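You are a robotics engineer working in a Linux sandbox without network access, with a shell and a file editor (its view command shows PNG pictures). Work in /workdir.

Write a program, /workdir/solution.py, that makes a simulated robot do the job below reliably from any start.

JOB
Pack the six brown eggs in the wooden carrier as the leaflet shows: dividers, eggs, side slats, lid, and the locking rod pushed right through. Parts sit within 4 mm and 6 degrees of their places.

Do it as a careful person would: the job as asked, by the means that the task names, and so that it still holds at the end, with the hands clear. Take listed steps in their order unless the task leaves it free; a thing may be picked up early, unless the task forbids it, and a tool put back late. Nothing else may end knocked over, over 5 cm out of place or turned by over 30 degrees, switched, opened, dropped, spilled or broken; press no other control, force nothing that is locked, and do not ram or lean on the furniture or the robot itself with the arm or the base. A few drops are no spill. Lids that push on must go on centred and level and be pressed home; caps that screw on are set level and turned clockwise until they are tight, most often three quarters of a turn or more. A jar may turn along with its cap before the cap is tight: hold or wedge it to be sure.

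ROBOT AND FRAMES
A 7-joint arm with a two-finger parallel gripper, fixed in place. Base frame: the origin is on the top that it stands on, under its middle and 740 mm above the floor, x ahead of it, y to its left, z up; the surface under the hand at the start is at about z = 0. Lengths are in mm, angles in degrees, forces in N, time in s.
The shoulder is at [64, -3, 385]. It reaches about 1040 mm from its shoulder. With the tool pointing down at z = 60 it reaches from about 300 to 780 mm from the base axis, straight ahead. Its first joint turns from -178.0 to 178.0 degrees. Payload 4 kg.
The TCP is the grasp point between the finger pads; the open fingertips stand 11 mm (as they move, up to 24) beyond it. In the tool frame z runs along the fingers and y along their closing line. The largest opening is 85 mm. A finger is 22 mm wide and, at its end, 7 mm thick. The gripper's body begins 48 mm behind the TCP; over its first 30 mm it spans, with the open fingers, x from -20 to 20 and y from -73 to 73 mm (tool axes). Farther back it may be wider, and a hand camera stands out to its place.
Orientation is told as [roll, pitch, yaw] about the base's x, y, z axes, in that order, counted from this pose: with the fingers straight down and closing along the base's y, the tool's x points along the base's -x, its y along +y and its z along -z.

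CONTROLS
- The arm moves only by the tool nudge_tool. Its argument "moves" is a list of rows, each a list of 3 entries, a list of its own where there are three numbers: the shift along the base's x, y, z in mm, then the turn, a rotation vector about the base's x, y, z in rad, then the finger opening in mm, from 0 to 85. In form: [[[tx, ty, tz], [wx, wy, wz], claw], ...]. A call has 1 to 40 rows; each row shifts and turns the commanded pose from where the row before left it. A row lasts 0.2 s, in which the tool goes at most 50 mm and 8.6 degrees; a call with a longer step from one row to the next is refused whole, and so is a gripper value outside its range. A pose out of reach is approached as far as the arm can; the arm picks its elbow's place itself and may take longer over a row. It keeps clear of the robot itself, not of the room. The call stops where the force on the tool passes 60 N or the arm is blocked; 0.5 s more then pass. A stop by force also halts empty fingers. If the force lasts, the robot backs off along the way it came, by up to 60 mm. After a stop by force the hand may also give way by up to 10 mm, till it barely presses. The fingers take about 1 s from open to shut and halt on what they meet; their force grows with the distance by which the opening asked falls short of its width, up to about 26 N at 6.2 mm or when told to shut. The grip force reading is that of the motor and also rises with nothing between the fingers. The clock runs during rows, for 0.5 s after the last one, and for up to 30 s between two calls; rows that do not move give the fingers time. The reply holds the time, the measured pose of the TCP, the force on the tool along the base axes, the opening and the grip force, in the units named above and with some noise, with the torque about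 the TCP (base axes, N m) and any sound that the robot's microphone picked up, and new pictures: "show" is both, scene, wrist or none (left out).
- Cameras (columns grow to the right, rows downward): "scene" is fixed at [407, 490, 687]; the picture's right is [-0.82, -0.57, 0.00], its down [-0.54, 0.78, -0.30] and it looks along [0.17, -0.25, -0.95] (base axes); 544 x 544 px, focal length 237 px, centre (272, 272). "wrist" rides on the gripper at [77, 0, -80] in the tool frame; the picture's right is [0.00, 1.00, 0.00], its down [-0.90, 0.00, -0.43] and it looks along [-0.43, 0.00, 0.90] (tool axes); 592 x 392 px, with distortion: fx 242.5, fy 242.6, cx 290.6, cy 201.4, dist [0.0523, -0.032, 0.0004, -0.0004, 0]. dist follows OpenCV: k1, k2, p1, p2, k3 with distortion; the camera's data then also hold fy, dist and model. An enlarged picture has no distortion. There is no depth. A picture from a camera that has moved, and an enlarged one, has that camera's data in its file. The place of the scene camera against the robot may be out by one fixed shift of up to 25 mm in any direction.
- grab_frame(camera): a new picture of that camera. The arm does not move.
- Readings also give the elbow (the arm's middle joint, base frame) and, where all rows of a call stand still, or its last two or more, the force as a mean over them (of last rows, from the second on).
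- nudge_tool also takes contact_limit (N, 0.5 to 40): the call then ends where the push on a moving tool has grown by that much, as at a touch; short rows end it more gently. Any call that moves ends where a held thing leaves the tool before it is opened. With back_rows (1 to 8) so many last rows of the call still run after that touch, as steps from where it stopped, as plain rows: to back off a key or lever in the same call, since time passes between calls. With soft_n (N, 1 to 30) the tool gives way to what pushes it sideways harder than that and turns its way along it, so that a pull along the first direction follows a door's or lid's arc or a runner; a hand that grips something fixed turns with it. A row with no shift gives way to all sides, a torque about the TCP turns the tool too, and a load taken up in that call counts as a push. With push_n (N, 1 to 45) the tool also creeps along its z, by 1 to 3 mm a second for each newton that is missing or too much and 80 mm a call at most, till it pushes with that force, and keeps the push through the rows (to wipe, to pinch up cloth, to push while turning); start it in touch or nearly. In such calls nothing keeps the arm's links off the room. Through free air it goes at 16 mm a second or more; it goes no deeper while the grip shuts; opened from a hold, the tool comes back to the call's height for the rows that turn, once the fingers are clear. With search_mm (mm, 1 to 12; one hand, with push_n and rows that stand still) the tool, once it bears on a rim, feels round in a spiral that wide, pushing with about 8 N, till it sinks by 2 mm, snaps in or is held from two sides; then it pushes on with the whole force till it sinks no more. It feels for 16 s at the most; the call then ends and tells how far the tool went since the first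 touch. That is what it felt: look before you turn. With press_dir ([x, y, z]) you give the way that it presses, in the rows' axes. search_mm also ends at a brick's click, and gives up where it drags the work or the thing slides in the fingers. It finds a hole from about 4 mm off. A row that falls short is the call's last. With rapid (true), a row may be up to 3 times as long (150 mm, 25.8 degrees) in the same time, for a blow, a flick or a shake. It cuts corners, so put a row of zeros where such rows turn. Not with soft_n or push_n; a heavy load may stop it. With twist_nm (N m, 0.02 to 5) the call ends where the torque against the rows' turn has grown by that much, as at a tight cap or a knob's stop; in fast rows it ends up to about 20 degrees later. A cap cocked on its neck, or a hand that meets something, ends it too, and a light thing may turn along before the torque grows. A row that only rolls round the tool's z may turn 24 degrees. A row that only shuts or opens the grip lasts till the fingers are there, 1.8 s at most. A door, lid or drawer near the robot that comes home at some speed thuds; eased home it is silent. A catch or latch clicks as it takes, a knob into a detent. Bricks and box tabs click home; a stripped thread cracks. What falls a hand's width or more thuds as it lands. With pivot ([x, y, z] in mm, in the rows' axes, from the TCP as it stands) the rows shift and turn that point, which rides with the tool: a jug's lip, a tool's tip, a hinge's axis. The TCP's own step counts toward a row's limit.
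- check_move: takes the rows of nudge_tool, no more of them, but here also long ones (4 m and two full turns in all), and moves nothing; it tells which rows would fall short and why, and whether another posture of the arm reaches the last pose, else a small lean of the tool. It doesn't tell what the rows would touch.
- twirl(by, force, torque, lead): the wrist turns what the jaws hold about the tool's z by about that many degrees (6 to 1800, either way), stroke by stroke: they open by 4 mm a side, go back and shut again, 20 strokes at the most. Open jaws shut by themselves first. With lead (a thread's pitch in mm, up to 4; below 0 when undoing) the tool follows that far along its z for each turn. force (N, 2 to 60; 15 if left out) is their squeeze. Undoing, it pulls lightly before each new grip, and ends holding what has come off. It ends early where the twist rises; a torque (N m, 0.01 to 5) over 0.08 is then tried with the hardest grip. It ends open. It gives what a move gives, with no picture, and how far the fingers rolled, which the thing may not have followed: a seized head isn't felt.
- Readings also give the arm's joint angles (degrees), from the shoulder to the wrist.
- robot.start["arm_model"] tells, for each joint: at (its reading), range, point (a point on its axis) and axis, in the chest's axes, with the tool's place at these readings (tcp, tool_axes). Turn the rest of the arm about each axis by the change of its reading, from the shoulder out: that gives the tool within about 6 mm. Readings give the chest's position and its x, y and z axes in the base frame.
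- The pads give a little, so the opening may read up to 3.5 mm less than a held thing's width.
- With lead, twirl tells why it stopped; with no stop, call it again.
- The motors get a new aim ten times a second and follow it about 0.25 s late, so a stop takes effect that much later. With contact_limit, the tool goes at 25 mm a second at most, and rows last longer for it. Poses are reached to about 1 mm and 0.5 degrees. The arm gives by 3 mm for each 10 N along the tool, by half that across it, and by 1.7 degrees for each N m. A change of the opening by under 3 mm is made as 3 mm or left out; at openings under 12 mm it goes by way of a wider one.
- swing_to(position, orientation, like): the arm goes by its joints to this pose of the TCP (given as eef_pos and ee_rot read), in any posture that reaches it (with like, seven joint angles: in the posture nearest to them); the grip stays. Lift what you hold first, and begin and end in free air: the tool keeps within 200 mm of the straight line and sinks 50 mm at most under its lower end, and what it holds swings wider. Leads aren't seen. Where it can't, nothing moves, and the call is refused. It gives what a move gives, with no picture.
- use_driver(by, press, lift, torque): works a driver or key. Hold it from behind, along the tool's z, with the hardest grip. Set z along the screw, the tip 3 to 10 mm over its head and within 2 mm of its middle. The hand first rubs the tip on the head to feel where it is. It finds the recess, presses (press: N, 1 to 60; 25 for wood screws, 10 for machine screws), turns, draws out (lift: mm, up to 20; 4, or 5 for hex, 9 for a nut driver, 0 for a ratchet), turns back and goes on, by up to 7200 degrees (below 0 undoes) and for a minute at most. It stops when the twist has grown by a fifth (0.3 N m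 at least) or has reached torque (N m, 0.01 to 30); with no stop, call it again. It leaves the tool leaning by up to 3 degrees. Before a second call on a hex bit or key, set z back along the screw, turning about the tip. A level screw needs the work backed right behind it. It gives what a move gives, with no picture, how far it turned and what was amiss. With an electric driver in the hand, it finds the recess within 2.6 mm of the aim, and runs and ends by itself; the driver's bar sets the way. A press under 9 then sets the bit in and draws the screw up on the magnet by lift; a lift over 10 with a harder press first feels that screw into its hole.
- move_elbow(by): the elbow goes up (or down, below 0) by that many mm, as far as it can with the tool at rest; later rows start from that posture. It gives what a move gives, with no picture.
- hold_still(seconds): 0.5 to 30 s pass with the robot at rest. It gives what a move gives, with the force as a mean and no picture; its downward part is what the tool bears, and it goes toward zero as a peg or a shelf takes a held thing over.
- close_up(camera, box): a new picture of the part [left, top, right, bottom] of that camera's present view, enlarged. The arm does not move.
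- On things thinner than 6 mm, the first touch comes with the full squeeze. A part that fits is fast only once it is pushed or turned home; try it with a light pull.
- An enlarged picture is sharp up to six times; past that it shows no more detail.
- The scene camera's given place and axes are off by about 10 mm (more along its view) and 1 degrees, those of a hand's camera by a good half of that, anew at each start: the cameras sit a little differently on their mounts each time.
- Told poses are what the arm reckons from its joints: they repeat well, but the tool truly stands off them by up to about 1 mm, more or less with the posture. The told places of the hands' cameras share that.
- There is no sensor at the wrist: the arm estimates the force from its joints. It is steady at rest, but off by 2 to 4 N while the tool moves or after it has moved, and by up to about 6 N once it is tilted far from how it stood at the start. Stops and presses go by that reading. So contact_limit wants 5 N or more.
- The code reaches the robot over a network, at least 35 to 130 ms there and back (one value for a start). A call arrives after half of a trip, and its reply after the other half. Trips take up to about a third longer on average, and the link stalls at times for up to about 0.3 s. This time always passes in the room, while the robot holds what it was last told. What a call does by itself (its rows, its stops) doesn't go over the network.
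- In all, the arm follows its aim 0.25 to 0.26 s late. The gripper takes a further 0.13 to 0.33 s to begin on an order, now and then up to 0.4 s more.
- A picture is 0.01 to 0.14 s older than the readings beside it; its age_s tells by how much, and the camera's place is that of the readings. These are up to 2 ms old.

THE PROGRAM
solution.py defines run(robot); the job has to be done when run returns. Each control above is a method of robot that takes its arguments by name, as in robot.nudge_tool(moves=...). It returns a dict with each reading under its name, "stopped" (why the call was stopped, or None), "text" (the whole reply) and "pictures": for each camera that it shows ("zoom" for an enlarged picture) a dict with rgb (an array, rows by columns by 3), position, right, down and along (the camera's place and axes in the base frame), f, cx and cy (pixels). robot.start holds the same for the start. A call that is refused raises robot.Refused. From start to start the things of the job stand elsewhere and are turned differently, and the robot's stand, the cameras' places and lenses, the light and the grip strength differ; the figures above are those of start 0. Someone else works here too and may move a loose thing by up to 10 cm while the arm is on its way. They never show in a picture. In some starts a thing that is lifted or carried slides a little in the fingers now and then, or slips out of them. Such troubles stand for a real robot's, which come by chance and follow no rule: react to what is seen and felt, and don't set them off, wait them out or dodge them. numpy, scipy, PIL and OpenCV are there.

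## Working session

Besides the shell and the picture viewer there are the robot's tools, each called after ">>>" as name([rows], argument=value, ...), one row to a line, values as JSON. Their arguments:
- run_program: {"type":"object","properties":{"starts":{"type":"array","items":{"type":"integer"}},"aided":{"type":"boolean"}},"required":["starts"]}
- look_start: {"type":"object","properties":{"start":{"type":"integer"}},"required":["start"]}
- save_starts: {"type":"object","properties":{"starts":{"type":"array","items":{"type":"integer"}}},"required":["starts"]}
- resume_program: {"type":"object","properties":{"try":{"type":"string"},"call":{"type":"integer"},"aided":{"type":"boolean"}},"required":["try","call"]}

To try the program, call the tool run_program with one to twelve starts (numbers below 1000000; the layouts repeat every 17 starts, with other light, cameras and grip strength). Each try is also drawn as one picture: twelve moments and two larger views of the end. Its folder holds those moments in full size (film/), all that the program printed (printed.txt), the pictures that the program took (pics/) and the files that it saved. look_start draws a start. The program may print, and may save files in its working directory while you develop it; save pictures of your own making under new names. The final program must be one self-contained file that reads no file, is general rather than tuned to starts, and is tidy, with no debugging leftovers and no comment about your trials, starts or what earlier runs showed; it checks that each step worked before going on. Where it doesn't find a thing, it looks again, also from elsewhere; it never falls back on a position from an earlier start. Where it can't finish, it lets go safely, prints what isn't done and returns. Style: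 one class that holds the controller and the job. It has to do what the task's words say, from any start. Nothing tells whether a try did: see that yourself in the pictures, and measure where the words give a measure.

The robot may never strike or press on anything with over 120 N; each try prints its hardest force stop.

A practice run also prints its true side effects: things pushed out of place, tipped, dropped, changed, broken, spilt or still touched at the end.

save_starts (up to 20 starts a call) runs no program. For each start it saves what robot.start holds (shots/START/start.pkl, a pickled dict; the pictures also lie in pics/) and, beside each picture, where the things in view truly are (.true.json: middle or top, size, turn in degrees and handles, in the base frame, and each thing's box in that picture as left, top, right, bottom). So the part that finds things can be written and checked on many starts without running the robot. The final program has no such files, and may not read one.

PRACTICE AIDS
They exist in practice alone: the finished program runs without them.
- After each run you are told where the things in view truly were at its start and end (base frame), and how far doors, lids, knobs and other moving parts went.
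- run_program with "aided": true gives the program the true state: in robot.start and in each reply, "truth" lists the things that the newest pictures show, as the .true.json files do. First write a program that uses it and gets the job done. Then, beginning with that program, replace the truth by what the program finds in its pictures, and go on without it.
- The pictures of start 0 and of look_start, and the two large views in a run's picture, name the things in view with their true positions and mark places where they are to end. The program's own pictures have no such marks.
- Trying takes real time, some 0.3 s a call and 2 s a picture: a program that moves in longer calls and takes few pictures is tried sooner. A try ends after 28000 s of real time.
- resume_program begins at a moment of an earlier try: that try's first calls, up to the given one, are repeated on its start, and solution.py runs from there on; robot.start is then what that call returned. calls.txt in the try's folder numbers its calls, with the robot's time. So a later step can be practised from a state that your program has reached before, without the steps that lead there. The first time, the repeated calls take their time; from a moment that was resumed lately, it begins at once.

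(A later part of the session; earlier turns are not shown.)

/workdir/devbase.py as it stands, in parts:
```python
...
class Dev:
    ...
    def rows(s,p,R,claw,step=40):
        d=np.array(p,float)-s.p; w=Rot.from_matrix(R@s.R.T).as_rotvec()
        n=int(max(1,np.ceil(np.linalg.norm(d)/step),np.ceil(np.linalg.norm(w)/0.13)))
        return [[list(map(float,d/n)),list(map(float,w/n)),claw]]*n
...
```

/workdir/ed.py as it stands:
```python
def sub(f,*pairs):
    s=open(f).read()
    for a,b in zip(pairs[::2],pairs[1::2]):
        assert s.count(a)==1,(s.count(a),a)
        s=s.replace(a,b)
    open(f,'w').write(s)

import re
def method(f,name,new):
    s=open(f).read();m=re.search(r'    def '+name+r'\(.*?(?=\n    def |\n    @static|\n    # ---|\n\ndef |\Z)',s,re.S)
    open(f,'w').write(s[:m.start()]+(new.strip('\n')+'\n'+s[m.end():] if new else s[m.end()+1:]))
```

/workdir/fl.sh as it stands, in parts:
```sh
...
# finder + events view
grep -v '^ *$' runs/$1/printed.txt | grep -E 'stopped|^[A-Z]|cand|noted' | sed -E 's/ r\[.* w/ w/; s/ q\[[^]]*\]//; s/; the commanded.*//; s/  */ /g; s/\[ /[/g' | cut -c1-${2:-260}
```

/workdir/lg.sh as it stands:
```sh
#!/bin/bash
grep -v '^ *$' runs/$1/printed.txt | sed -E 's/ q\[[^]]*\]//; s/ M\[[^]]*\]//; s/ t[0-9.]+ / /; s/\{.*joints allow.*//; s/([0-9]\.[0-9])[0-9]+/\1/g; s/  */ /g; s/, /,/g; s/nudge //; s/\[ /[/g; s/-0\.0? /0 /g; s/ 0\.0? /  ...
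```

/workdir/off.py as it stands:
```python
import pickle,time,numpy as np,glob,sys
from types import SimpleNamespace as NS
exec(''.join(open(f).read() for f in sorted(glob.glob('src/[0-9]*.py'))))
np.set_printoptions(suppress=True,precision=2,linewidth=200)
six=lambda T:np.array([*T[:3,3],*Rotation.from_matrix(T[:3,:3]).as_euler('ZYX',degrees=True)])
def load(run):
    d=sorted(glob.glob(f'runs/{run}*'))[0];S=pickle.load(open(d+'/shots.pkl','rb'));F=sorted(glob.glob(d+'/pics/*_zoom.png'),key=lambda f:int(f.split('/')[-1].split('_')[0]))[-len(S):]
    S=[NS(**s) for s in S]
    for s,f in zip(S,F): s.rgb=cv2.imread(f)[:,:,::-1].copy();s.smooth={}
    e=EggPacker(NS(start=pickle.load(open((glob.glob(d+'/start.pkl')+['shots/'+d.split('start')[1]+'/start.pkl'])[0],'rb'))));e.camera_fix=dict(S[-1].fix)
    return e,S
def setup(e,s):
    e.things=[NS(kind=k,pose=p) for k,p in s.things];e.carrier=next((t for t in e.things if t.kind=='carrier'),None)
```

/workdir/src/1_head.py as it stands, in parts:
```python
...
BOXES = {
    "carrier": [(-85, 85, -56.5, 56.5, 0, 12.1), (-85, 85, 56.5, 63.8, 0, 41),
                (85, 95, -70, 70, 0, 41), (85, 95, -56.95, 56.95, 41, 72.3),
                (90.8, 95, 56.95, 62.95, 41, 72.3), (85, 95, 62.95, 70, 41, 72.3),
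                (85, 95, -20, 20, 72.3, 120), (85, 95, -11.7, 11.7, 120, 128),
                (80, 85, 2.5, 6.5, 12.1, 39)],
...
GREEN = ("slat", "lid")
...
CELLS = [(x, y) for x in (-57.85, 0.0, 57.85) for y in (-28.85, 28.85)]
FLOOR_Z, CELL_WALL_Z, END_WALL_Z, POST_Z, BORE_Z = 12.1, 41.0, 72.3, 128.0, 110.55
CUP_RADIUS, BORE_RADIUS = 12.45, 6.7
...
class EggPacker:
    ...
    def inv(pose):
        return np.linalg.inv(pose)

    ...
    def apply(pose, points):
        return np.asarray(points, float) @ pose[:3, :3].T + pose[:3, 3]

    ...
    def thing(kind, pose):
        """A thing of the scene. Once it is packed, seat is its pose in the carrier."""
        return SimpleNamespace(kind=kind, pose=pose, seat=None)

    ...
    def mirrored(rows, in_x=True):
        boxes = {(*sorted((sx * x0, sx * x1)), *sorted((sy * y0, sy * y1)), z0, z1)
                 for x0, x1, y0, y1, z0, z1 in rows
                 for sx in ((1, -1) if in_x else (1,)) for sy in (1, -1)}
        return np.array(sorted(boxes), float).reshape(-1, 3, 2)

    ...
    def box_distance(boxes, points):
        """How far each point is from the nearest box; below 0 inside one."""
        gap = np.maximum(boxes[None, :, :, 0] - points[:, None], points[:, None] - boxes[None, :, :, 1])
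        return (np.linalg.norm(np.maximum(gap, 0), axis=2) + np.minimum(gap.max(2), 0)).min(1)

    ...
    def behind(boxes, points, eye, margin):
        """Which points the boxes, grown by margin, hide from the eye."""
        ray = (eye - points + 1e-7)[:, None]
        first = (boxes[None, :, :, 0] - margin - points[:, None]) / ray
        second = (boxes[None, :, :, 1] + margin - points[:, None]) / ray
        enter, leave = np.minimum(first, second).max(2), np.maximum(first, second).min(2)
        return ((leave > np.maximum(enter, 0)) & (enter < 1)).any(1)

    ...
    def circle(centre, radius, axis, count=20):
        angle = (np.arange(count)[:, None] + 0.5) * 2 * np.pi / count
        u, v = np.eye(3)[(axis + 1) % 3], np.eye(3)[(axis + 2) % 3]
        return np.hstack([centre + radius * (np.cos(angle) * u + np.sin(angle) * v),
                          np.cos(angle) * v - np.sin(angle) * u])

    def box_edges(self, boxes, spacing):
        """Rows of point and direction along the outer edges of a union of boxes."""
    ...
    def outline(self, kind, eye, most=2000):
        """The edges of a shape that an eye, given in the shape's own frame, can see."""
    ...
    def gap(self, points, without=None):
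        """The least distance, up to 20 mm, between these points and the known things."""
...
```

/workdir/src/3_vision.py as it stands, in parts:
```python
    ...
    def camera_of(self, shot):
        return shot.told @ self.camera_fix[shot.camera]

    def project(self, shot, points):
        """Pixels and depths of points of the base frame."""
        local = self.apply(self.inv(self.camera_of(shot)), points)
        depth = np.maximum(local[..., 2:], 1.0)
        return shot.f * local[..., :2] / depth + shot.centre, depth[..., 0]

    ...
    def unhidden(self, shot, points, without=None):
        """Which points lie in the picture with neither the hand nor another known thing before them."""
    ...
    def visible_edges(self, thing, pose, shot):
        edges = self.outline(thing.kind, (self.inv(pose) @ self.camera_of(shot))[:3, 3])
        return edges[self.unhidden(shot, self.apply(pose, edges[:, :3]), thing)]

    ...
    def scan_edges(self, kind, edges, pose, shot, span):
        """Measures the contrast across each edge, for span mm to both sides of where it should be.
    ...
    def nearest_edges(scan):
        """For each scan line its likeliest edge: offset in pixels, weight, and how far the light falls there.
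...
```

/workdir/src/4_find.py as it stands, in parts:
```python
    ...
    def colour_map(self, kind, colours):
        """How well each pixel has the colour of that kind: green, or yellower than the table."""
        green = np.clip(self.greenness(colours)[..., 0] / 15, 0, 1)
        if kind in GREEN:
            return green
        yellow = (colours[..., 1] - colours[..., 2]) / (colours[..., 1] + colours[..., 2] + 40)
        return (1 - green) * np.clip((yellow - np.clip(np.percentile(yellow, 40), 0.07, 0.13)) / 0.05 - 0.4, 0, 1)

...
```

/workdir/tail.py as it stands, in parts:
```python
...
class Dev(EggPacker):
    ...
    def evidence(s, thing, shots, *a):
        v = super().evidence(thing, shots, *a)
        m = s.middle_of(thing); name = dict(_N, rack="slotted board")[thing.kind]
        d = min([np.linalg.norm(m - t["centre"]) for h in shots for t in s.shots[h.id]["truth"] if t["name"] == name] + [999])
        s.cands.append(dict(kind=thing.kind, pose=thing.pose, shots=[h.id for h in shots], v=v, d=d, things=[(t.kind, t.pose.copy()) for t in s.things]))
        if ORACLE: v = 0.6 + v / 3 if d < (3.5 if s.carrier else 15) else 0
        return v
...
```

View /workdir/tmp/m.jpg

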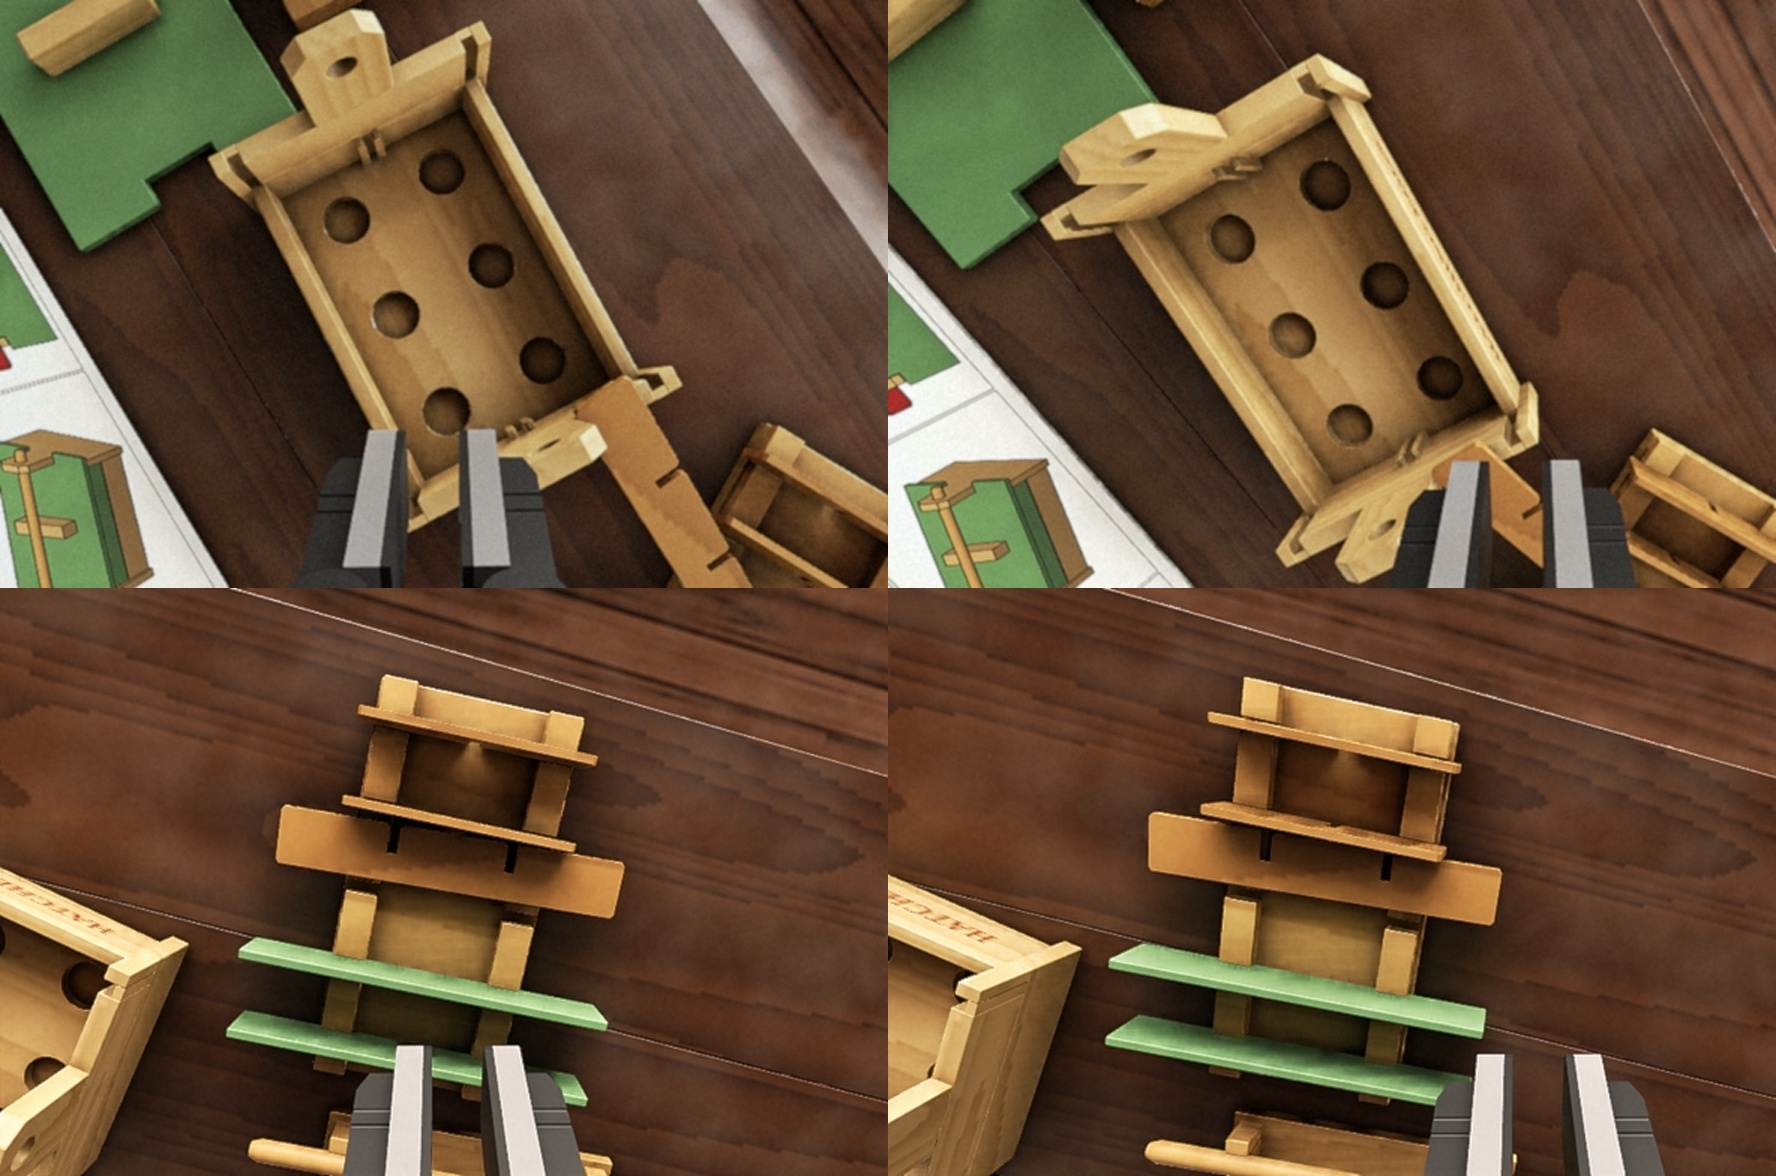

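```bash
cd /workdir
grep -c "left the tool" runs/*/printed.txt | grep -v ':0'; for r in $(grep -l "left the tool" runs/0{08,09,10,11,12}*/printed.txt); do echo == $r; grep -E '^ #' $r | grep -B2 "left the tool" | sed -E 's/ r\[.* w/ w/; s/ q\[[^]]*\]//; s/; the commanded.*//; s/the held.*//; s/\{.*//' | cut -c1-90; done | head -90; ./lg.sh 015_start15 | grep -A62 LAY_ON | tail -20 | cut -c1-150;  grep -E '^ #(35[6-9]|36[0-9]|37[0-9]) ' runs/015_start15/printed.txt | sed -E 's/.*(#[0-9]+).* (q\[[^]]*\]).*/\1 \2/' | tr '\n' ' '
```

```text
runs/008_start1/printed.txt:2
runs/008_start13/printed.txt:2
runs/008_start4/printed.txt:1
runs/008_start5/printed.txt:1
runs/008_start6/printed.txt:2
runs/008_start7/printed.txt:3
runs/009_start6/printed.txt:2
runs/010_start5/printed.txt:1
runs/010_start7/printed.txt:1
runs/012_start10/printed.txt:6
runs/014_start10/printed.txt:2
== runs/008_start1/printed.txt
 #142 nudge t205.7 p[686.2, 119.4, 65.2] w37.6 g5.8  
 #143 nudge t207.5 p[686.3, 119.2, 85.1] w37.6 g5.5  
 #145 nudge t210.8 p[484.6, 42.6, 195.7] w35.2 g0.1 stopped in row 13: 
== runs/008_start13/printed.txt
 #127 nudge t193.1 p[665.2, 165.4, 64.0] w38.0 g8.2  
 #128 nudge t195.0 p[665.6, 164.1, 83.6] w37.6 g8.7  
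 #130 nudge t199.5 p[492.0, 8.9, 137.4] w35.2 g0.0 stopped in row 20: 
== runs/008_start4/printed.txt
 #195 nudge t290.7 p[778.4, 302.0, 65.6] w58.0 g0.1  
 #196 nudge t292.7 p[778.4, 302.0, 65.7] w36.8 g3.9  
 #197 nudge t293.7 p[778.5, 302.1, 78.0] w34.8 g0.0 stopped in row 4: 
== runs/008_start5/printed.txt
 #58 nudge t97.9 p[338.1, -255.8, 44.8] w23.9 g0.0  
 #59 nudge t99.9 p[338.1, -255.7, 44.9] w4.1 g37.0  
 #60 nudge t101.5 p[338.5, -256.3, 83.1] w0.0 g33.0 stopped in row 6: 
== runs/008_start6/printed.txt
 #139 nudge t212.8 p[726.6, 153.0, 62.9] w38.8 g11.6  
 #140 nudge t214.6 p[726.2, 152.6, 82.9] w38.8 g11.3  
 #142 nudge t217.8 p[565.5, 89.4, 193.8] w34.8 g0.1 stopped in row 12: 
== runs/008_start7/printed.txt
 #153 nudge t215.2 p[711.5, 105.4, 64.0] w58.4 g0.1  
 #154 nudge t217.1 p[711.6, 105.0, 64.4] w37.2 g9.3  
 #155 nudge t219.2 p[711.2, 104.9, 84.3] w34.5 g0.1 stopped in row 5: 
--
 #189 nudge t267.8 p[759.1, 164.4, 64.0] w58.0 g0.0  
 #190 nudge t269.8 p[759.1, 164.2, 64.8] w37.6 g9.9  
 #191 nudge t270.9 p[758.8, 165.3, 77.0] w33.1 g0.1 stopped in row 4: 
--
 #225 nudge t319.3 p[803.0, 221.7, 64.9] w58.0 g0.1  
 #226 nudge t321.0 p[803.2, 220.7, 66.3] w36.4 g6.0  
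 #227 nudge t322.2 p[803.1, 222.0, 79.3] w34.1 g0.1 stopped in row 4: 
== runs/009_start6/printed.txt
 #155 nudge t283.6 p[343.1, -159.2, 43.4] w4.0 g34.7  
 #156 nudge t285.6 p[343.3, -159.5, 83.8] w4.0 g33.6  
 #157 nudge t287.3 p[343.4, -159.0, 195.3] w0.0 g30.7 stopped in row 6: 
== runs/010_start5/printed.txt
 #983 nudge t1201.9 p[229.2, -144.4, 69.8] w40.7 g41.4 stopped in row 2: the force on the 
 #984 nudge t1203.1 p[233.5, -144.2, 51.6] w36.8 g40.4  
 #985 nudge t1204.8 p[227.5, -136.8, 48.9] w34.9 g32.3 stopped in row 3: 
== runs/010_start7/printed.txt
 #613 nudge t877.1 p[429.8, -178.2, 112.9] w40.4 g0.1  
 #614 nudge t879.4 p[429.9, -178.3, 113.2] w23.1 g28.8  
 #615 nudge t880.6 p[429.1, -178.9, 121.6] w15.2 g0.7 stopped in row 5: 
== runs/012_start10/printed.txt
 #47 nudge t100.7 p[330.8, -227.0, 45.0] w4.0 g27.7  
 #48 nudge t102.5 p[331.0, -227.3, 85.0] w4.0 g27.2  
 #49 nudge t104.2 p[331.4, -226.8, 195.8] w0.0 g25.1 stopped in row 7: 
--
 #76 nudge t137.0 p[343.0, -270.5, 43.4] w4.0 g27.7  
 #77 nudge t139.1 p[343.0, -270.9, 83.7] w4.0 g27.4  
 #78 nudge t140.5 p[343.3, -270.8, 164.6] w0.0 g25.1 stopped in row 5: 
--
 #551 nudge t724.9 p[842.8, 157.6, 195.0] w35.6 g29.5  
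 #552 move_ t726.2 p[842.9, 157.8, 195.4] w35.6 g29.5  
 #553 nudge t729.6 p[506.4, 91.8, 195.0] w27.6 g0.0 stopped in row 15: 
 #358 p[495.4,163.6,245.4] r[0.0,25.1,165.9] F[0.5,0.2,-1.4] w23.9 g0.0 
 #359 swing p[510.5,176.7,249.9] r[-14.7,20.9,162.4] F[0.2,0.0,0.3] w23.9 g0.0 
 #360 swing p[513.0,179.8,250.9] r[-18.4,19.7,161.1] F[0.6,-0.3,0.1] w23.9 g0.0 
 #361 swing p[515.1,182.3,253.0] r[-22.6,18.8,160.2] F[0.4,-0.5,-0.7] w23.9 g0.1 
 #362 swing p[517.4,185.4,253.7] r[-26.2,17.7,159.4] F[0.0,-0.7,-1.2] w23.9 g0.1 
 #363 swing p[518.3,187.0,254.5] r[-29.7,16.8,158.5] F[-0.6,-0.9,0.0] w23.9 g0.1 
 #364 swing p[519.7,189.7,257.9] r[-37.5,14.4,156.7] F[-0.4,-1.3,-0.5] w23.9 g0.0 
 #365 swing p[517.6,184.4,263.4] r[-55.9,9.4,152.1] F[1.0,-1.1,-0.6] w23.9 g0.1 
 #366 swing p[510.9,164.6,268.6] r[-71.0,5.2,148.4] F[1.0,-0.1,-0.7] w23.9 g0.0 
 #367 swing p[492.6,116.3,274.4] r[-89.9,-0.1,143.5] F[0.5,-0.5,-1.1] w23.9 g0.0 
 #368 p[492.8,116.6,229.5] r[-89.9,-0.1,143.5] F[1.0,-1.3,-0.5] w23.9 g0.0 
 fit short [95] sup 0.8 d[-0.2 0 -0.5 0 0 -0.0] -> [547.9 166.1 130.0 -14.4 0 89.9] 
 #370 p[493.7,118.2,156.9] r[-86.6,0.2,143.6] F[3.2,-1.2,18.8] w23.9 g0.0 
Trouble with the short divider: the arm did not get to [493. 117. 150.] (None).
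 #371 p[493.6,118.3,156.9] r[-86.6,0.2,143.7] F[3.0,-1.0,18.8] w23.9 g0.0 
 #372 p[468.5,86.3,156.3] r[-88.1,-0.2,143.3] F[-1.8,-1.6,10.7] w23.9 g0.0 
 #373 p[468.6,84.8,267.9] r[-89.8,-0.1,143.5] F[0.5,-2.6,-1.0] w23.9 g0.0 
Stopped: the arm was stopped on its way (None). Not done: short divider,egg,egg,egg,egg,egg,egg,side slat,side slat,lid,locking rod.
 #374 p[468.6,84.8,267.7] r[-89.9,-0.1,143.5] F[0.4,-2.6,-1.0] w23.9 g0.0 
 #375 p[445.0,52.9,267.8] r[-89.8,-0.1,143.5] F[1.7,-1.8,0.0] w23.9 g0.1 
#356 q[34, 23, 2, 117, 40, 26, -80] #358 q[34, 23, 2, 117, 40, 26, -80] #359 q[22, 21, 0, 119, 6, 13, -43] #360 q[19, 21, 0, 120, -13, 11, -23] #361 q[14, 21, -2, 121, -37, 10, 2] #362 q[14, 22, 0, 122, -62, 13, 27] #363 q[10, 22, -1, 123, -76, 15, 42] #364 q[7, 24, 0, 125, -93, 25, 61] #365 q[-5, 33, 0, 131, -108, 50, 83] #366 q[-15, 44, 0, 134, -107, 71, 94] #367 q[-28, 63, 0, 134, -97, 92, 107] #368 q[-28, 70, 0, 130, -97, 92, 111] #370 q[-27, 79, 0, 125, -99, 91, 114] #371 q[-27, 79, 0, 125, -99, 91, 114] #372 q[-31, 81, 4, 125, -92, 94, 116] #373 q[-32, 64, 5, 134, -90, 94, 108] #374 q[-32, 64, 5, 134, -90, 94, 108] #375 q[-37, 64, 8, 134, -83, 95, 109] #376 q[-37, 50, 9, 137, -82, 96, 98] 
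```

```bash
cd /workdir
cat > t_.py <<'E'
from off import *
for run in ('015_start2','015_start9','015_start11','015_start15'):
    e,S=load(run);C=pickle.load(open(f'runs/{run}/cands.pkl','rb'));print(run,len(C));seen={}
    for c in C:
        if c['d']>3.5 and c['kind']!='carrier' or c['d']>15: continue
        key=(c['kind'],round(abs(c['pose'][2,2])))
        seen[key]=seen.get(key,0)+1
        if seen[key]>1 or c['kind']=='slat': continue
        e.things=[e.thing(*t) for t in c['things']];t=e.thing(c['kind'],c['pose']);sh=e.shapes[t.kind]
        P=np.random.default_rng(0).uniform(sh.corners.min(0),sh.high,(3000,3));P=P[e.box_distance(sh.boxes,P)<-1][:300];P=e.apply(t.pose,P)
        col=[]
        for i in c['shots']:
            u=np.rint(e.project(S[i],P[e.unhidden(S[i],P)])[0]).astype(int);col.append(cv2.blur(S[i].rgb,(3,3))[u[:,1],u[:,0]])
        col=np.vstack(col).astype(float);L=np.log(col+10);ch=L[:,:2]-L[:,1:]
        print(' ',key,np.median(col,0),np.percentile(ch,[15,50,85],axis=0).T.ravel())
    col=cv2.blur(S[4].rgb,(3,3)).reshape(-1,3).astype(float);L=np.log(col+10);ch=L[:,:2]-L[:,1:];print('  table',np.median(col,0),np.percentile(ch,[15,50,85],axis=0).T.ravel())
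E
python3 t_.py; python3 - <<'E'
import cv2,glob,numpy as np
ims=[cv2.resize(cv2.imread(glob.glob(f'/workdir/shots/{i}/pics/*scene.png')[0]),(330,330),interpolation=cv2.INTER_AREA) for i in range(17)];ims.append(0*ims[0])
cv2.imwrite('/workdir/tmp/m.jpg',np.vstack([np.hstack(ims[k:k+6]) for k in (0,6,12)]))
E
```

```text
015_start2 282
  ('carrier', 1) [154.5 115.   67. ] [0.18 0.28 0.35 0.42 0.48 0.53]
  ('rack', 1) [93. 69. 35.] [-0.04  0.31  0.4   0.46  0.55  0.6 ]
  ('long', 1) [184. 131.  71.] [0.3  0.32 0.38 0.54 0.57 0.61]
  ('short', 1) [183. 131.  74.] [0.28 0.31 0.35 0.47 0.52 0.55]
  ('long', 0) [177. 120.  63.] [0.33 0.35 0.37 0.56 0.58 0.6 ]
  table [101.  66.  47.] [0.34 0.38 0.41 0.25 0.28 0.32]
015_start9 540
  ('carrier', 1) [151. 107.  59.] [0.19 0.31 0.41 0.43 0.51 0.58]
  ('rack', 1) [74. 52. 23.] [-0.08  0.3   0.48  0.48  0.61  0.67]
  ('long', 1) [200. 145.  78.] [0.26 0.31 0.37 0.54 0.57 0.61]
  ('short', 1) [182. 130.  71.] [0.29 0.33 0.38 0.5  0.55 0.61]
  ('long', 0) [144.   90.5  44. ] [0.35 0.43 0.47 0.58 0.62 0.64]
  table [92. 57. 38.] [0.39 0.43 0.46 0.29 0.33 0.38]
015_start11 822
  ('carrier', 1) [152. 105.  58.] [0.19 0.34 0.41 0.44 0.51 0.58]
  ('rack', 1) [69. 47. 21.] [-0.11  0.35  0.49  0.48  0.57  0.62]
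  ('long', 1) [193. 130.  68.] [0.32 0.38 0.45 0.56 0.59 0.63]
  ('short', 1) [183. 122.  67.] [0.35 0.38 0.41 0.51 0.55 0.58]
  ('egg', 1) [218.  156.   95.5] [0.12 0.31 0.45 0.29 0.45 0.5 ]
  ('egg', 0) [57. 34. 18.] [0.22 0.41 0.5  0.22 0.39 0.49]
  table [88. 54. 36.] [0.4  0.44 0.47 0.28 0.32 0.36]
015_start15 195
  ('carrier', 1) [176. 121.  68.] [0.21 0.34 0.42 0.43 0.52 0.57]
  ('rack', 1) [109.  75.  38.] [0.09 0.36 0.46 0.51 0.58 0.62]
  ('long', 1) [205. 139.  75.] [0.34 0.37 0.43 0.55 0.57 0.61]
  ('short', 1) [202. 135.  73.] [0.33 0.37 0.49 0.52 0.57 0.68]
  ('short', 0) [201. 134.  70.] [0.35 0.37 0.39 0.56 0.59 0.61]
  table [109.  66.  45.] [0.42 0.46 0.49 0.29 0.32 0.36]
```

View /workdir/tmp/m.jpg

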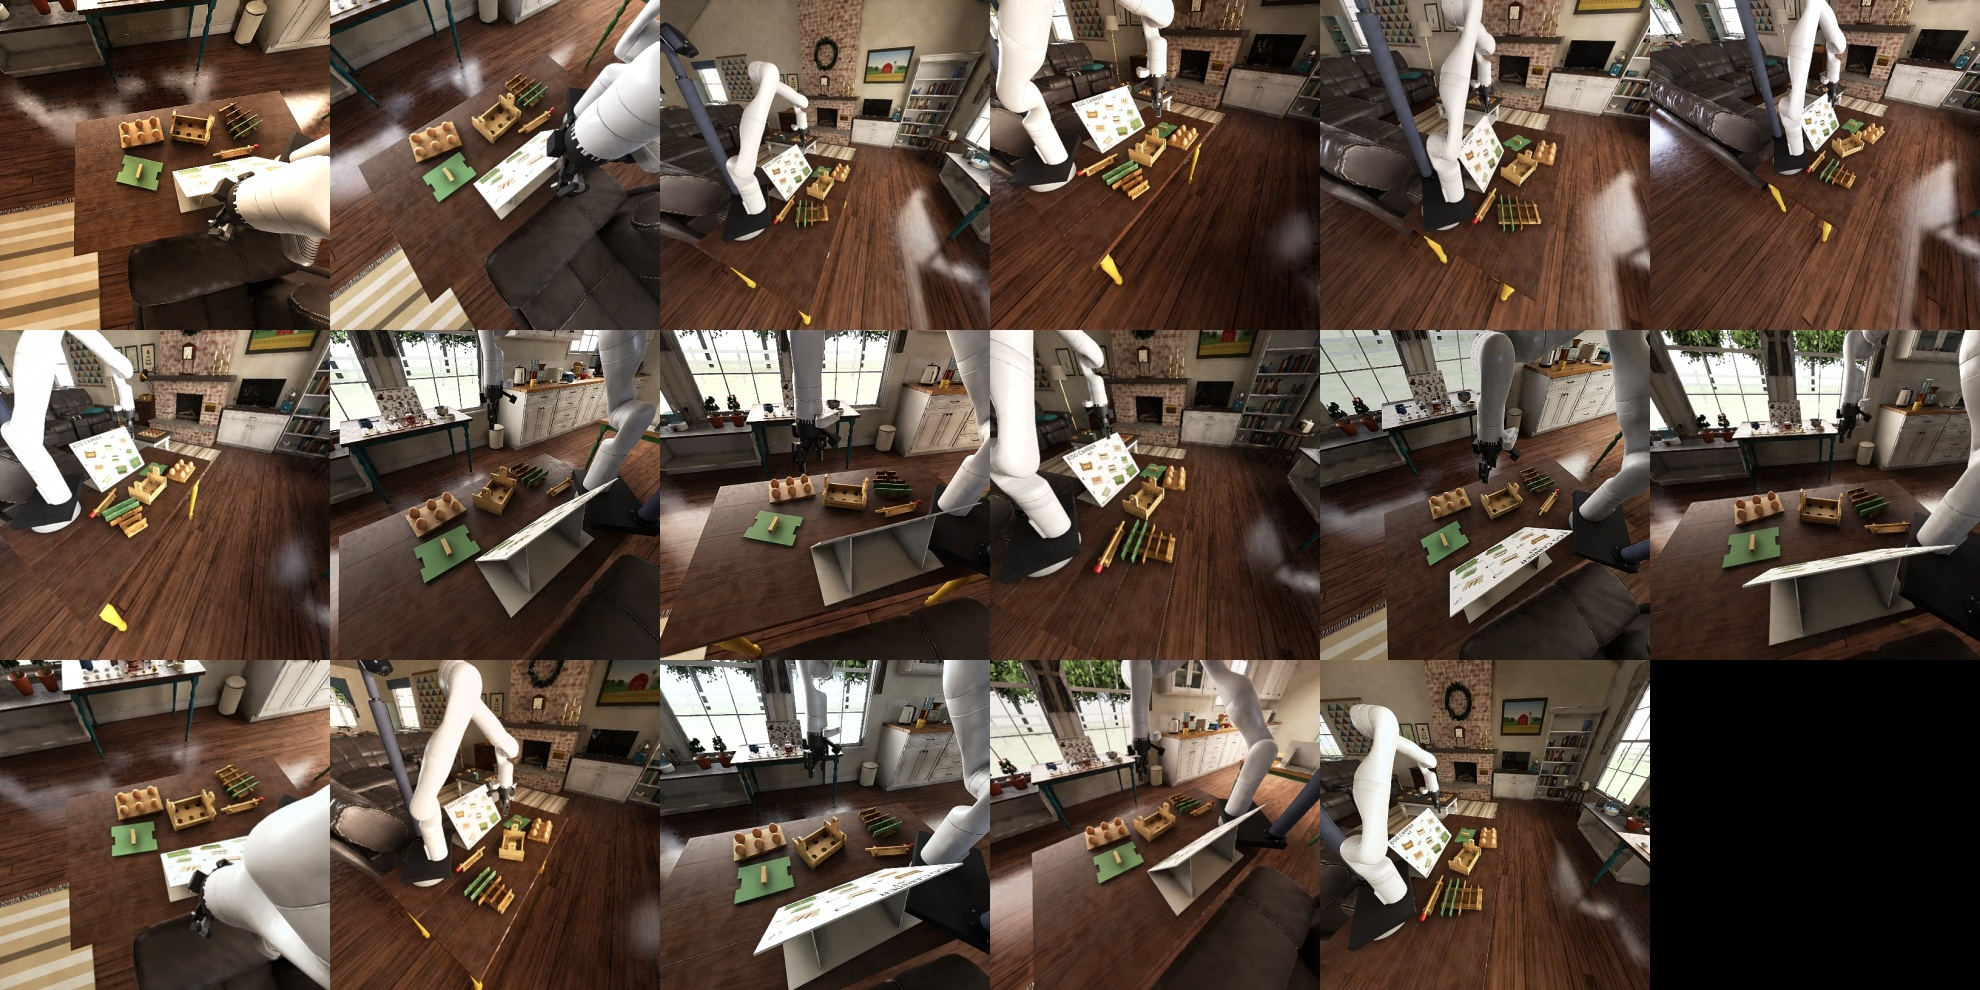

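```bash
cd /workdir && python3 - <<'E'
from ed import *
method('src/1_head.py','make_shape','''
    def make_shape(self, kind):
        """A kind's boxes, its edges, the corners and middle of its bounds, and points inside its body."""
        boxes = self.mirrored(BOXES[kind], in_x=kind != "rod")
        edges = [self.box_edges(boxes, 4.0)]
        if kind == "carrier":
            edges += [self.circle((x, y, FLOOR_Z), CUP_RADIUS, 2) for x, y in CELLS]
            edges += [self.circle((x, 0, BORE_Z), BORE_RADIUS, 0) for x in (-95, -85, 85, 95)]
        low, high = boxes[:, :, 0].min(0), boxes[:, :, 1].max(0)
        random = np.random.default_rng(0)
        cloud = random.uniform(low, high, (5000, 3))
        return SimpleNamespace(boxes=boxes, edges=random.permutation(np.vstack(edges)), high=high,
                               corners=np.array(list(product(*zip(low, high)))), middle=(low + high) / 2,
                               body=cloud[self.box_distance(boxes, cloud) < (-5 if kind == "egg" else -1.5)][:200])
''')
E
cat > t_.py <<'E'
from off import *
from scipy.spatial import cKDTree
def feats(e,t,shots):
    sh=e.shapes[t.kind];body=e.apply(t.pose,sh.body);gap=min(body[:,2].min(),e.gap(body))
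    F=[];O=[];X=[];col=[];tot=0
    for s in shots:
        tot+=len(e.outline(t.kind,(e.inv(t.pose)@e.camera_of(s))[:3,3]))
        E=e.visible_edges(t,t.pose,s)
        if len(E)<6: continue
        sc=e.scan_edges(t.kind,E,t.pose,s,0.7);off,w,fall=e.nearest_edges(sc)
        key=('k',len(e.things))
        if key not in s.smooth:
            K=[np.full((1,2),-99.)]
            for o in e.things:
                R=e.visible_edges(o,o.pose,s)
                K+=[e.project(s,e.apply(o.pose,R[:,:3]+a*R[:,3:]))[0] for a in (-1.4,0,1.4)]
            s.smooth[key]=cKDTree(np.vstack(K))
        O.append(s.smooth[key].query(sc.pixels)[0]>1.3*sc.scale+.5);F.append((abs(off-e.bloom*fall)<.6+.3*sc.scale)*np.clip(w/.4,0,1));X.append(E[:,0])
        key=('c',t.kind in GREEN)
        if key not in s.smooth: s.smooth[key]=e.colour_map(t.kind,cv2.blur(s.rgb.astype(np.float32),(3,3)))
        u=np.rint(e.project(s,body[e.unhidden(s,body)])[0]).astype(int);col.append(s.smooth[key][u[:,1],u[:,0]])
    if not F: return np.zeros(7)
    F,O,X,col=map(np.concatenate,(F,O,X,col));h=sh.high[0]
    ends=[(F*O*m).sum()/((O*m).sum()+1)if (O*m).sum()>3 else .5 for m in (X>h-.5,X<.5-h)]
    return np.array([gap,O.sum()/tot,F.mean(),(F*O).sum()/(O.sum()+1),col.sum()/(len(col)+1),min(ends),max(ends)])
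out=[]
for run in sys.argv[1:]:
    e,S=load(run);C=pickle.load(open(f'runs/{run}/cands.pkl','rb'));fix=e.camera_fix
    for c in C:
        if c['v']<.4 and c['d']>3.5: continue
        e.camera_fix=fix if c['kind']!='carrier' else dict(wrist=np.eye(4))
        e.things=[e.thing(*t) for t in c['things']];out.append((run,c,feats(e,e.thing(c['kind'],c['pose']),[S[i] for i in c['shots']])))
pickle.dump(out,open('tmp/feats.pkl','wb'))
for kinds in (('carrier',),('rack',),('long','short'),('slat',),('egg',)):
    for true in (1,0):
        L=[o for o in out if o[1]['kind'] in kinds and (o[1]['d']<(15 if kinds[0]=='carrier' else 3.5))==true and (true or o[2][0]>-1.5 and o[2][1]>.35 or kinds[0]=='carrier')]
        L.sort(key=lambda o:o[2][3]*o[2][4]*(1 if true else -1));print(kinds,true,len(L))
        for r,c,f in L[:9 if kinds[0]=='long' else 3]: print('  ',r[9:],c['kind'],c['shots'][0],int(c['d']),six(c['pose']).astype(int),f)
E
time python3 t_.py 015_start2 015_start9 015_start11 015_start15 | sed -E 's/  +/ /g'
```

```text
('carrier',) 1 4
 9 carrier 9 8 [449 60 -8 33 0 0] [-6.53 0.98 0.56 0.56 0.93 0.27 0.59]
 11 carrier 9 8 [488 5 -5 23 0 0] [-3.52 0.98 0.58 0.58 0.93 0.29 0.57]
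 2 carrier 9 9 [498 106 -4 40 0 0] [-3.42 0.98 0.57 0.57 0.96 0.3 0.53]
('carrier',) 0 0
('rack',) 1 17
 9 rack 92 0 [ 362 -174 0 48 0 0] [1.46 0.95 0.66 0.66 0.81 0.68 0.74]
 9 rack 84 0 [ 362 -174 0 48 0 0] [1.64 0.95 0.67 0.67 0.81 0.65 0.74]
 2 rack 28 0 [359 -98 0 70 0 0] [1.55 0.94 0.62 0.62 0.87 0.57 0.67]
('rack',) 0 24
 15 rack 51 39 [ 349 -221 0 39 0 0] [1.82 0.98 0.58 0.58 0.76 0.64 0.74]
 15 rack 68 40 [ 299 -159 0 39 0 0] [1.75 0.86 0.58 0.58 0.76 0.48 0.57]
 15 rack 68 39 [ 350 -221 0 39 0 0] [1.93 0.97 0.58 0.58 0.76 0.51 0.59]
('long', 'short') 1 99
 2 long 49 1 [401 -26 47 48 -13 90] [-4.77 0.85 0.51 0.52 1. 0.31 0.57]
 15 short 45 1 [ 353 -217 9 39 0 7] [2.04 0.72 0.53 0.53 1. 0.24 0.33]
 2 long 79 2 [402 -25 44 48 -16 90] [-4.38 0.85 0.55 0.53 1. 0.31 0.34]
 2 long 49 1 [ 423 -43 44 -131 18 86] [-4.57 0.82 0.53 0.54 1. 0.35 0.55]
 15 short 51 1 [ 353 -218 10 39 0 7] [1.97 0.72 0.53 0.56 1. 0.26 0.39]
 2 long 49 3 [ 401 -25 44 -131 17 -94] [-4.79 0.84 0.57 0.56 1. 0.38 0.55]
 9 long 87 0 [ 389 -196 19 50 0 -85] [0.93 0.68 0.55 0.59 0.96 0.54 0.62]
 2 long 79 1 [ 422 -45 45 -132 18 87] [-4.8 0.83 0.58 0.57 1. 0.38 0.56]
 15 short 83 0 [ 572 -108 -1 168 0 73] [-1.05 1. 0.58 0.58 0.99 0.83 0.86]
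('long', 'short') 0 310
 15 short 28 40 [ 326 -189 9 39 0 0] [1.63 0.73 0.62 0.67 1. 0.22 0.22]
 2 long 82 197 [ 231 20 29 -132 0 155] [6.28 1. 0.64 0.64 1. 0.41 0.56]
 15 short 21 40 [ 323 -191 9 39 0 0] [1.97 0.78 0.61 0.64 1. 0.12 0.21]
 2 short 21 40 [358 -98 10 70 0 1] [1.84 0.75 0.6 0.63 1. 0.14 0.17]
 2 long 64 204 [219 -14 11 47 0 -51] [12.83 0.99 0.64 0.64 0.98 0.41 0.61]
 2 long 64 205 [ 202 -1 28 -132 0 -128] [12.94 0.98 0.63 0.63 0.99 0.47 0.57]
 11 short 28 40 [ 337 -189 10 55 0 0] [1.97 0.74 0.58 0.61 1. 0.09 0.16]
 9 short 21 40 [ 359 -178 9 48 0 0] [2.25 0.77 0.61 0.61 1. 0.11 0.28]
 2 long 67 208 [200 2 12 47 0 110] [3.23 0.97 0.61 0.61 1. 0.22 0.44]
('slat',) 1 34
 2 slat 21 0 [321 -85 10 70 0 0] [2.23 0.85 0.86 0.86 1. 0.71 0.84]
 9 slat 84 0 [ 303 -120 10 48 0 -1] [1.98 0.61 0.91 0.91 0.98 0.46 0.96]
 2 slat 21 0 [283 -72 10 70 0 0] [2. 0.73 0.91 0.89 1. 0.77 0.81]
('slat',) 0 0
('egg',) 1 132
 11 egg 122 1 [455 -43 34 -2 0 -1] [-14.23 0.01 0.97 0.75 0. 0.5 0.5 ]
 11 egg 122 1 [431 10 34 -2 -1 -5] [-13.96 0. 0.9 0. 0. 0.5 0.5 ]
 11 egg 122 2 [ 455 -42 32 -179 4 -160] [-14.26 0.02 0.98 0.8 0. 0.5 0.5 ]
('egg',) 0 51
 11 egg 125 5 [834 203 31 176 -1 179] [9.14 1. 0.94 0.94 0.86 0.82 0.83]
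 11 egg 125 6 [ 771 243 31 -179 0 -179] [8.61 1. 0.94 0.94 0.73 0.81 0.92]
 11 egg 220 5 [563 9 34 53 61 -8] [2.91 0.62 0.76 0.75 0.9 0.5 0.5 ]
real	0m35.956s
user	0m34.849s
sys	0m0.775s
```

```bash
cd /workdir && python3 - <<'E'
from ed import *
sub('t_.py','''        tot+=len(e.outline(t.kind,(e.inv(t.pose)@e.camera_of(s))[:3,3]))
        E=e.visible_edges(t,t.pose,s)
''','''        eye=(e.inv(t.pose)@e.camera_of(s))[:3,3];E=e.outline(t.kind,eye)
        if t.kind not in ('egg','rod'): E=E[~e.behind(sh.boxes,E[:,:3],2*E[:,:3]-eye,-.02)]
        tot+=len(E);E=E[e.unhidden(s,e.apply(t.pose,E[:,:3]))]
''',"(abs(off-e.bloom*fall)<.6+.3*sc.scale)*np.clip(w/.4,0,1)","(abs(off-e.bloom*fall)<.6+.5*sc.scale)*np.clip(w/.6,0,1)","t.pose,s,0.7)","t.pose,s,1.5)")
E
time python3 t_.py 015_start2 015_start9 015_start11 015_start15 | sed -E 's/  +/ /g' | head -38
```

```text
('carrier',) 1 4
 9 carrier 9 8 [449 60 -8 33 0 0] [-6.53 0.98 0.66 0.66 0.93 0.25 0.66]
 11 carrier 9 8 [488 5 -5 23 0 0] [-3.52 0.98 0.68 0.68 0.93 0.38 0.54]
 15 carrier 9 4 [488 78 1 50 0 0] [3.2 0.97 0.67 0.67 0.95 0.72 0.79]
('carrier',) 0 0
('rack',) 1 17
 9 rack 84 0 [ 362 -174 0 48 0 0] [1.64 0.92 0.8 0.8 0.81 0.68 0.74]
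 9 rack 92 0 [ 362 -174 0 48 0 0] [1.46 0.93 0.79 0.79 0.81 0.69 0.73]
 9 rack 28 0 [ 363 -174 0 48 0 0] [1.54 0.93 0.8 0.8 0.81 0.69 0.73]
('rack',) 0 24
 15 rack 68 39 [ 350 -221 0 39 0 0] [1.93 0.93 0.68 0.68 0.76 0.75 0.76]
 15 rack 45 39 [ 350 -221 0 39 0 0] [1.55 0.93 0.66 0.66 0.76 0.72 0.72]
 15 rack 51 39 [ 349 -221 0 39 0 0] [1.82 0.94 0.65 0.65 0.76 0.71 0.73]
('long', 'short') 1 99
 2 long 49 1 [401 -26 47 48 -13 90] [-4.77 0.86 0.55 0.55 1. 0.26 0.52]
 2 long 79 1 [ 422 -45 45 -132 18 87] [-4.8 0.84 0.59 0.58 1. 0.38 0.48]
 2 long 79 2 [402 -25 44 48 -16 90] [-4.38 0.84 0.63 0.6 1. 0.29 0.35]
 9 long 95 0 [ 389 -196 19 50 0 -85] [1.14 0.73 0.61 0.64 0.96 0.48 0.59]
 9 long 79 0 [ 389 -197 19 50 0 -85] [1.39 0.74 0.63 0.64 0.96 0.59 0.64]
 2 long 49 1 [ 423 -43 44 -131 18 86] [-4.57 0.83 0.62 0.62 1. 0.38 0.59]
 9 long 79 0 [ 389 -197 19 -129 0 84] [1.32 0.74 0.63 0.64 0.96 0.59 0.66]
 9 long 95 0 [ 389 -196 19 -129 0 84] [1.09 0.73 0.62 0.65 0.96 0.57 0.59]
 9 long 119 0 [ 389 -197 19 -129 0 84] [1.48 0.74 0.63 0.65 0.96 0.62 0.66]
('long', 'short') 0 310
 2 long 82 224 [187 5 8 47 0 30] [11.49 0.96 0.77 0.77 0.97 0.36 0.67]
 2 long 64 197 [ 231 20 28 -132 0 155] [5.99 1. 0.73 0.73 1. 0.37 0.53]
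 2 long 64 197 [223 28 3 47 0 24] [6.9 1. 0.73 0.73 1. 0.39 0.45]
 2 long 82 197 [222 28 3 47 0 24] [6.66 1. 0.7 0.7 1. 0.43 0.58]
 15 short 28 40 [ 326 -189 9 39 0 0] [1.63 0.74 0.68 0.69 1. 0.21 0.25]
 2 long 82 197 [ 231 20 29 -132 0 155] [6.28 1. 0.69 0.69 1. 0.42 0.57]
 2 long 82 225 [ 196 -7 34 -131 0 149] [13.25 0.95 0.72 0.72 0.95 0.32 0.43]
 2 short 21 40 [358 -98 10 70 0 1] [1.84 0.79 0.67 0.68 1. 0.15 0.18]
 2 long 82 219 [ 189 5 11 -131 -1 -51] [12.63 0.97 0.68 0.68 0.99 0.34 0.67]
('slat',) 1 34
 9 slat 84 0 [ 303 -120 10 48 0 -1] [1.98 0.61 0.97 0.97 0.98 0.77 0.96]
 15 slat 28 0 [ 299 -160 10 39 0 0] [2.05 0.82 0.97 0.96 1. 0.74 0.96]
 2 slat 21 0 [321 -85 10 70 0 0] [2.23 0.85 0.96 0.96 1. 0.9 0.97]
('slat',) 0 0
real	0m31.645s
user	0m30.897s
sys	0m0.690s
```

```bash
cd /workdir && cat > ov.py <<'E'
from off import *
def crop(e,s,t,size=(620,420),good=True):
    E=e.visible_edges(t,t.pose,s);sc=e.scan_edges(t.kind,E,t.pose,s,1.5);off,w,fall=e.nearest_edges(sc);ok=(abs(off-e.bloom*fall)<.6+.5*sc.scale)&(w>.3)
    lo,hi=sc.pixels.min(0)-8,sc.pixels.max(0)+8;z=(np.array(size)/(hi-lo)).min();M=np.array([[z,0,-z*lo[0]],[0,z,-z*lo[1]]])
    im=cv2.warpAffine(s.rgb[:,:,::-1],M,size,flags=cv2.INTER_CUBIC)
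    for u,o in zip((sc.pixels-lo)*z,ok): cv2.circle(im,tuple((u*16).astype(int)),20,(0,255,0) if o else (255,0,255),-1,cv2.LINE_AA,4)
    return im
E
cat > t2_.py <<'E'
from ov import *
out=pickle.load(open('tmp/feats.pkl','rb'));rows=[]
for run,sid in (('015_start9',79),('015_start2',79)):
    e,S=load(run);r,c,f=max([o for o in out if o[0]==run and o[1]['shots'][0]==sid and o[1]['d']<3.5],key=lambda o:o[2][3]);print(six(c['pose']),f)
    e.things=[e.thing(*t) for t in c['things']];rows.append(np.hstack([crop(e,S[i],e.thing(c['kind'],c['pose']),(620,330)) for i in c['shots']]))
cv2.imwrite('tmp/m.jpg',np.vstack(rows))
E
python3 t2_.py
```

```text
[ 368.08 -179.46   21.56   50.41   -0.03   93.31] [2.03 0.69 0.77 0.79 0.99 0.59 0.71]
[402.13 -25.94  44.42  48.04 -16.03  90.64] [-4.38  0.84  0.63  0.6   1.    0.29  0.35]
```

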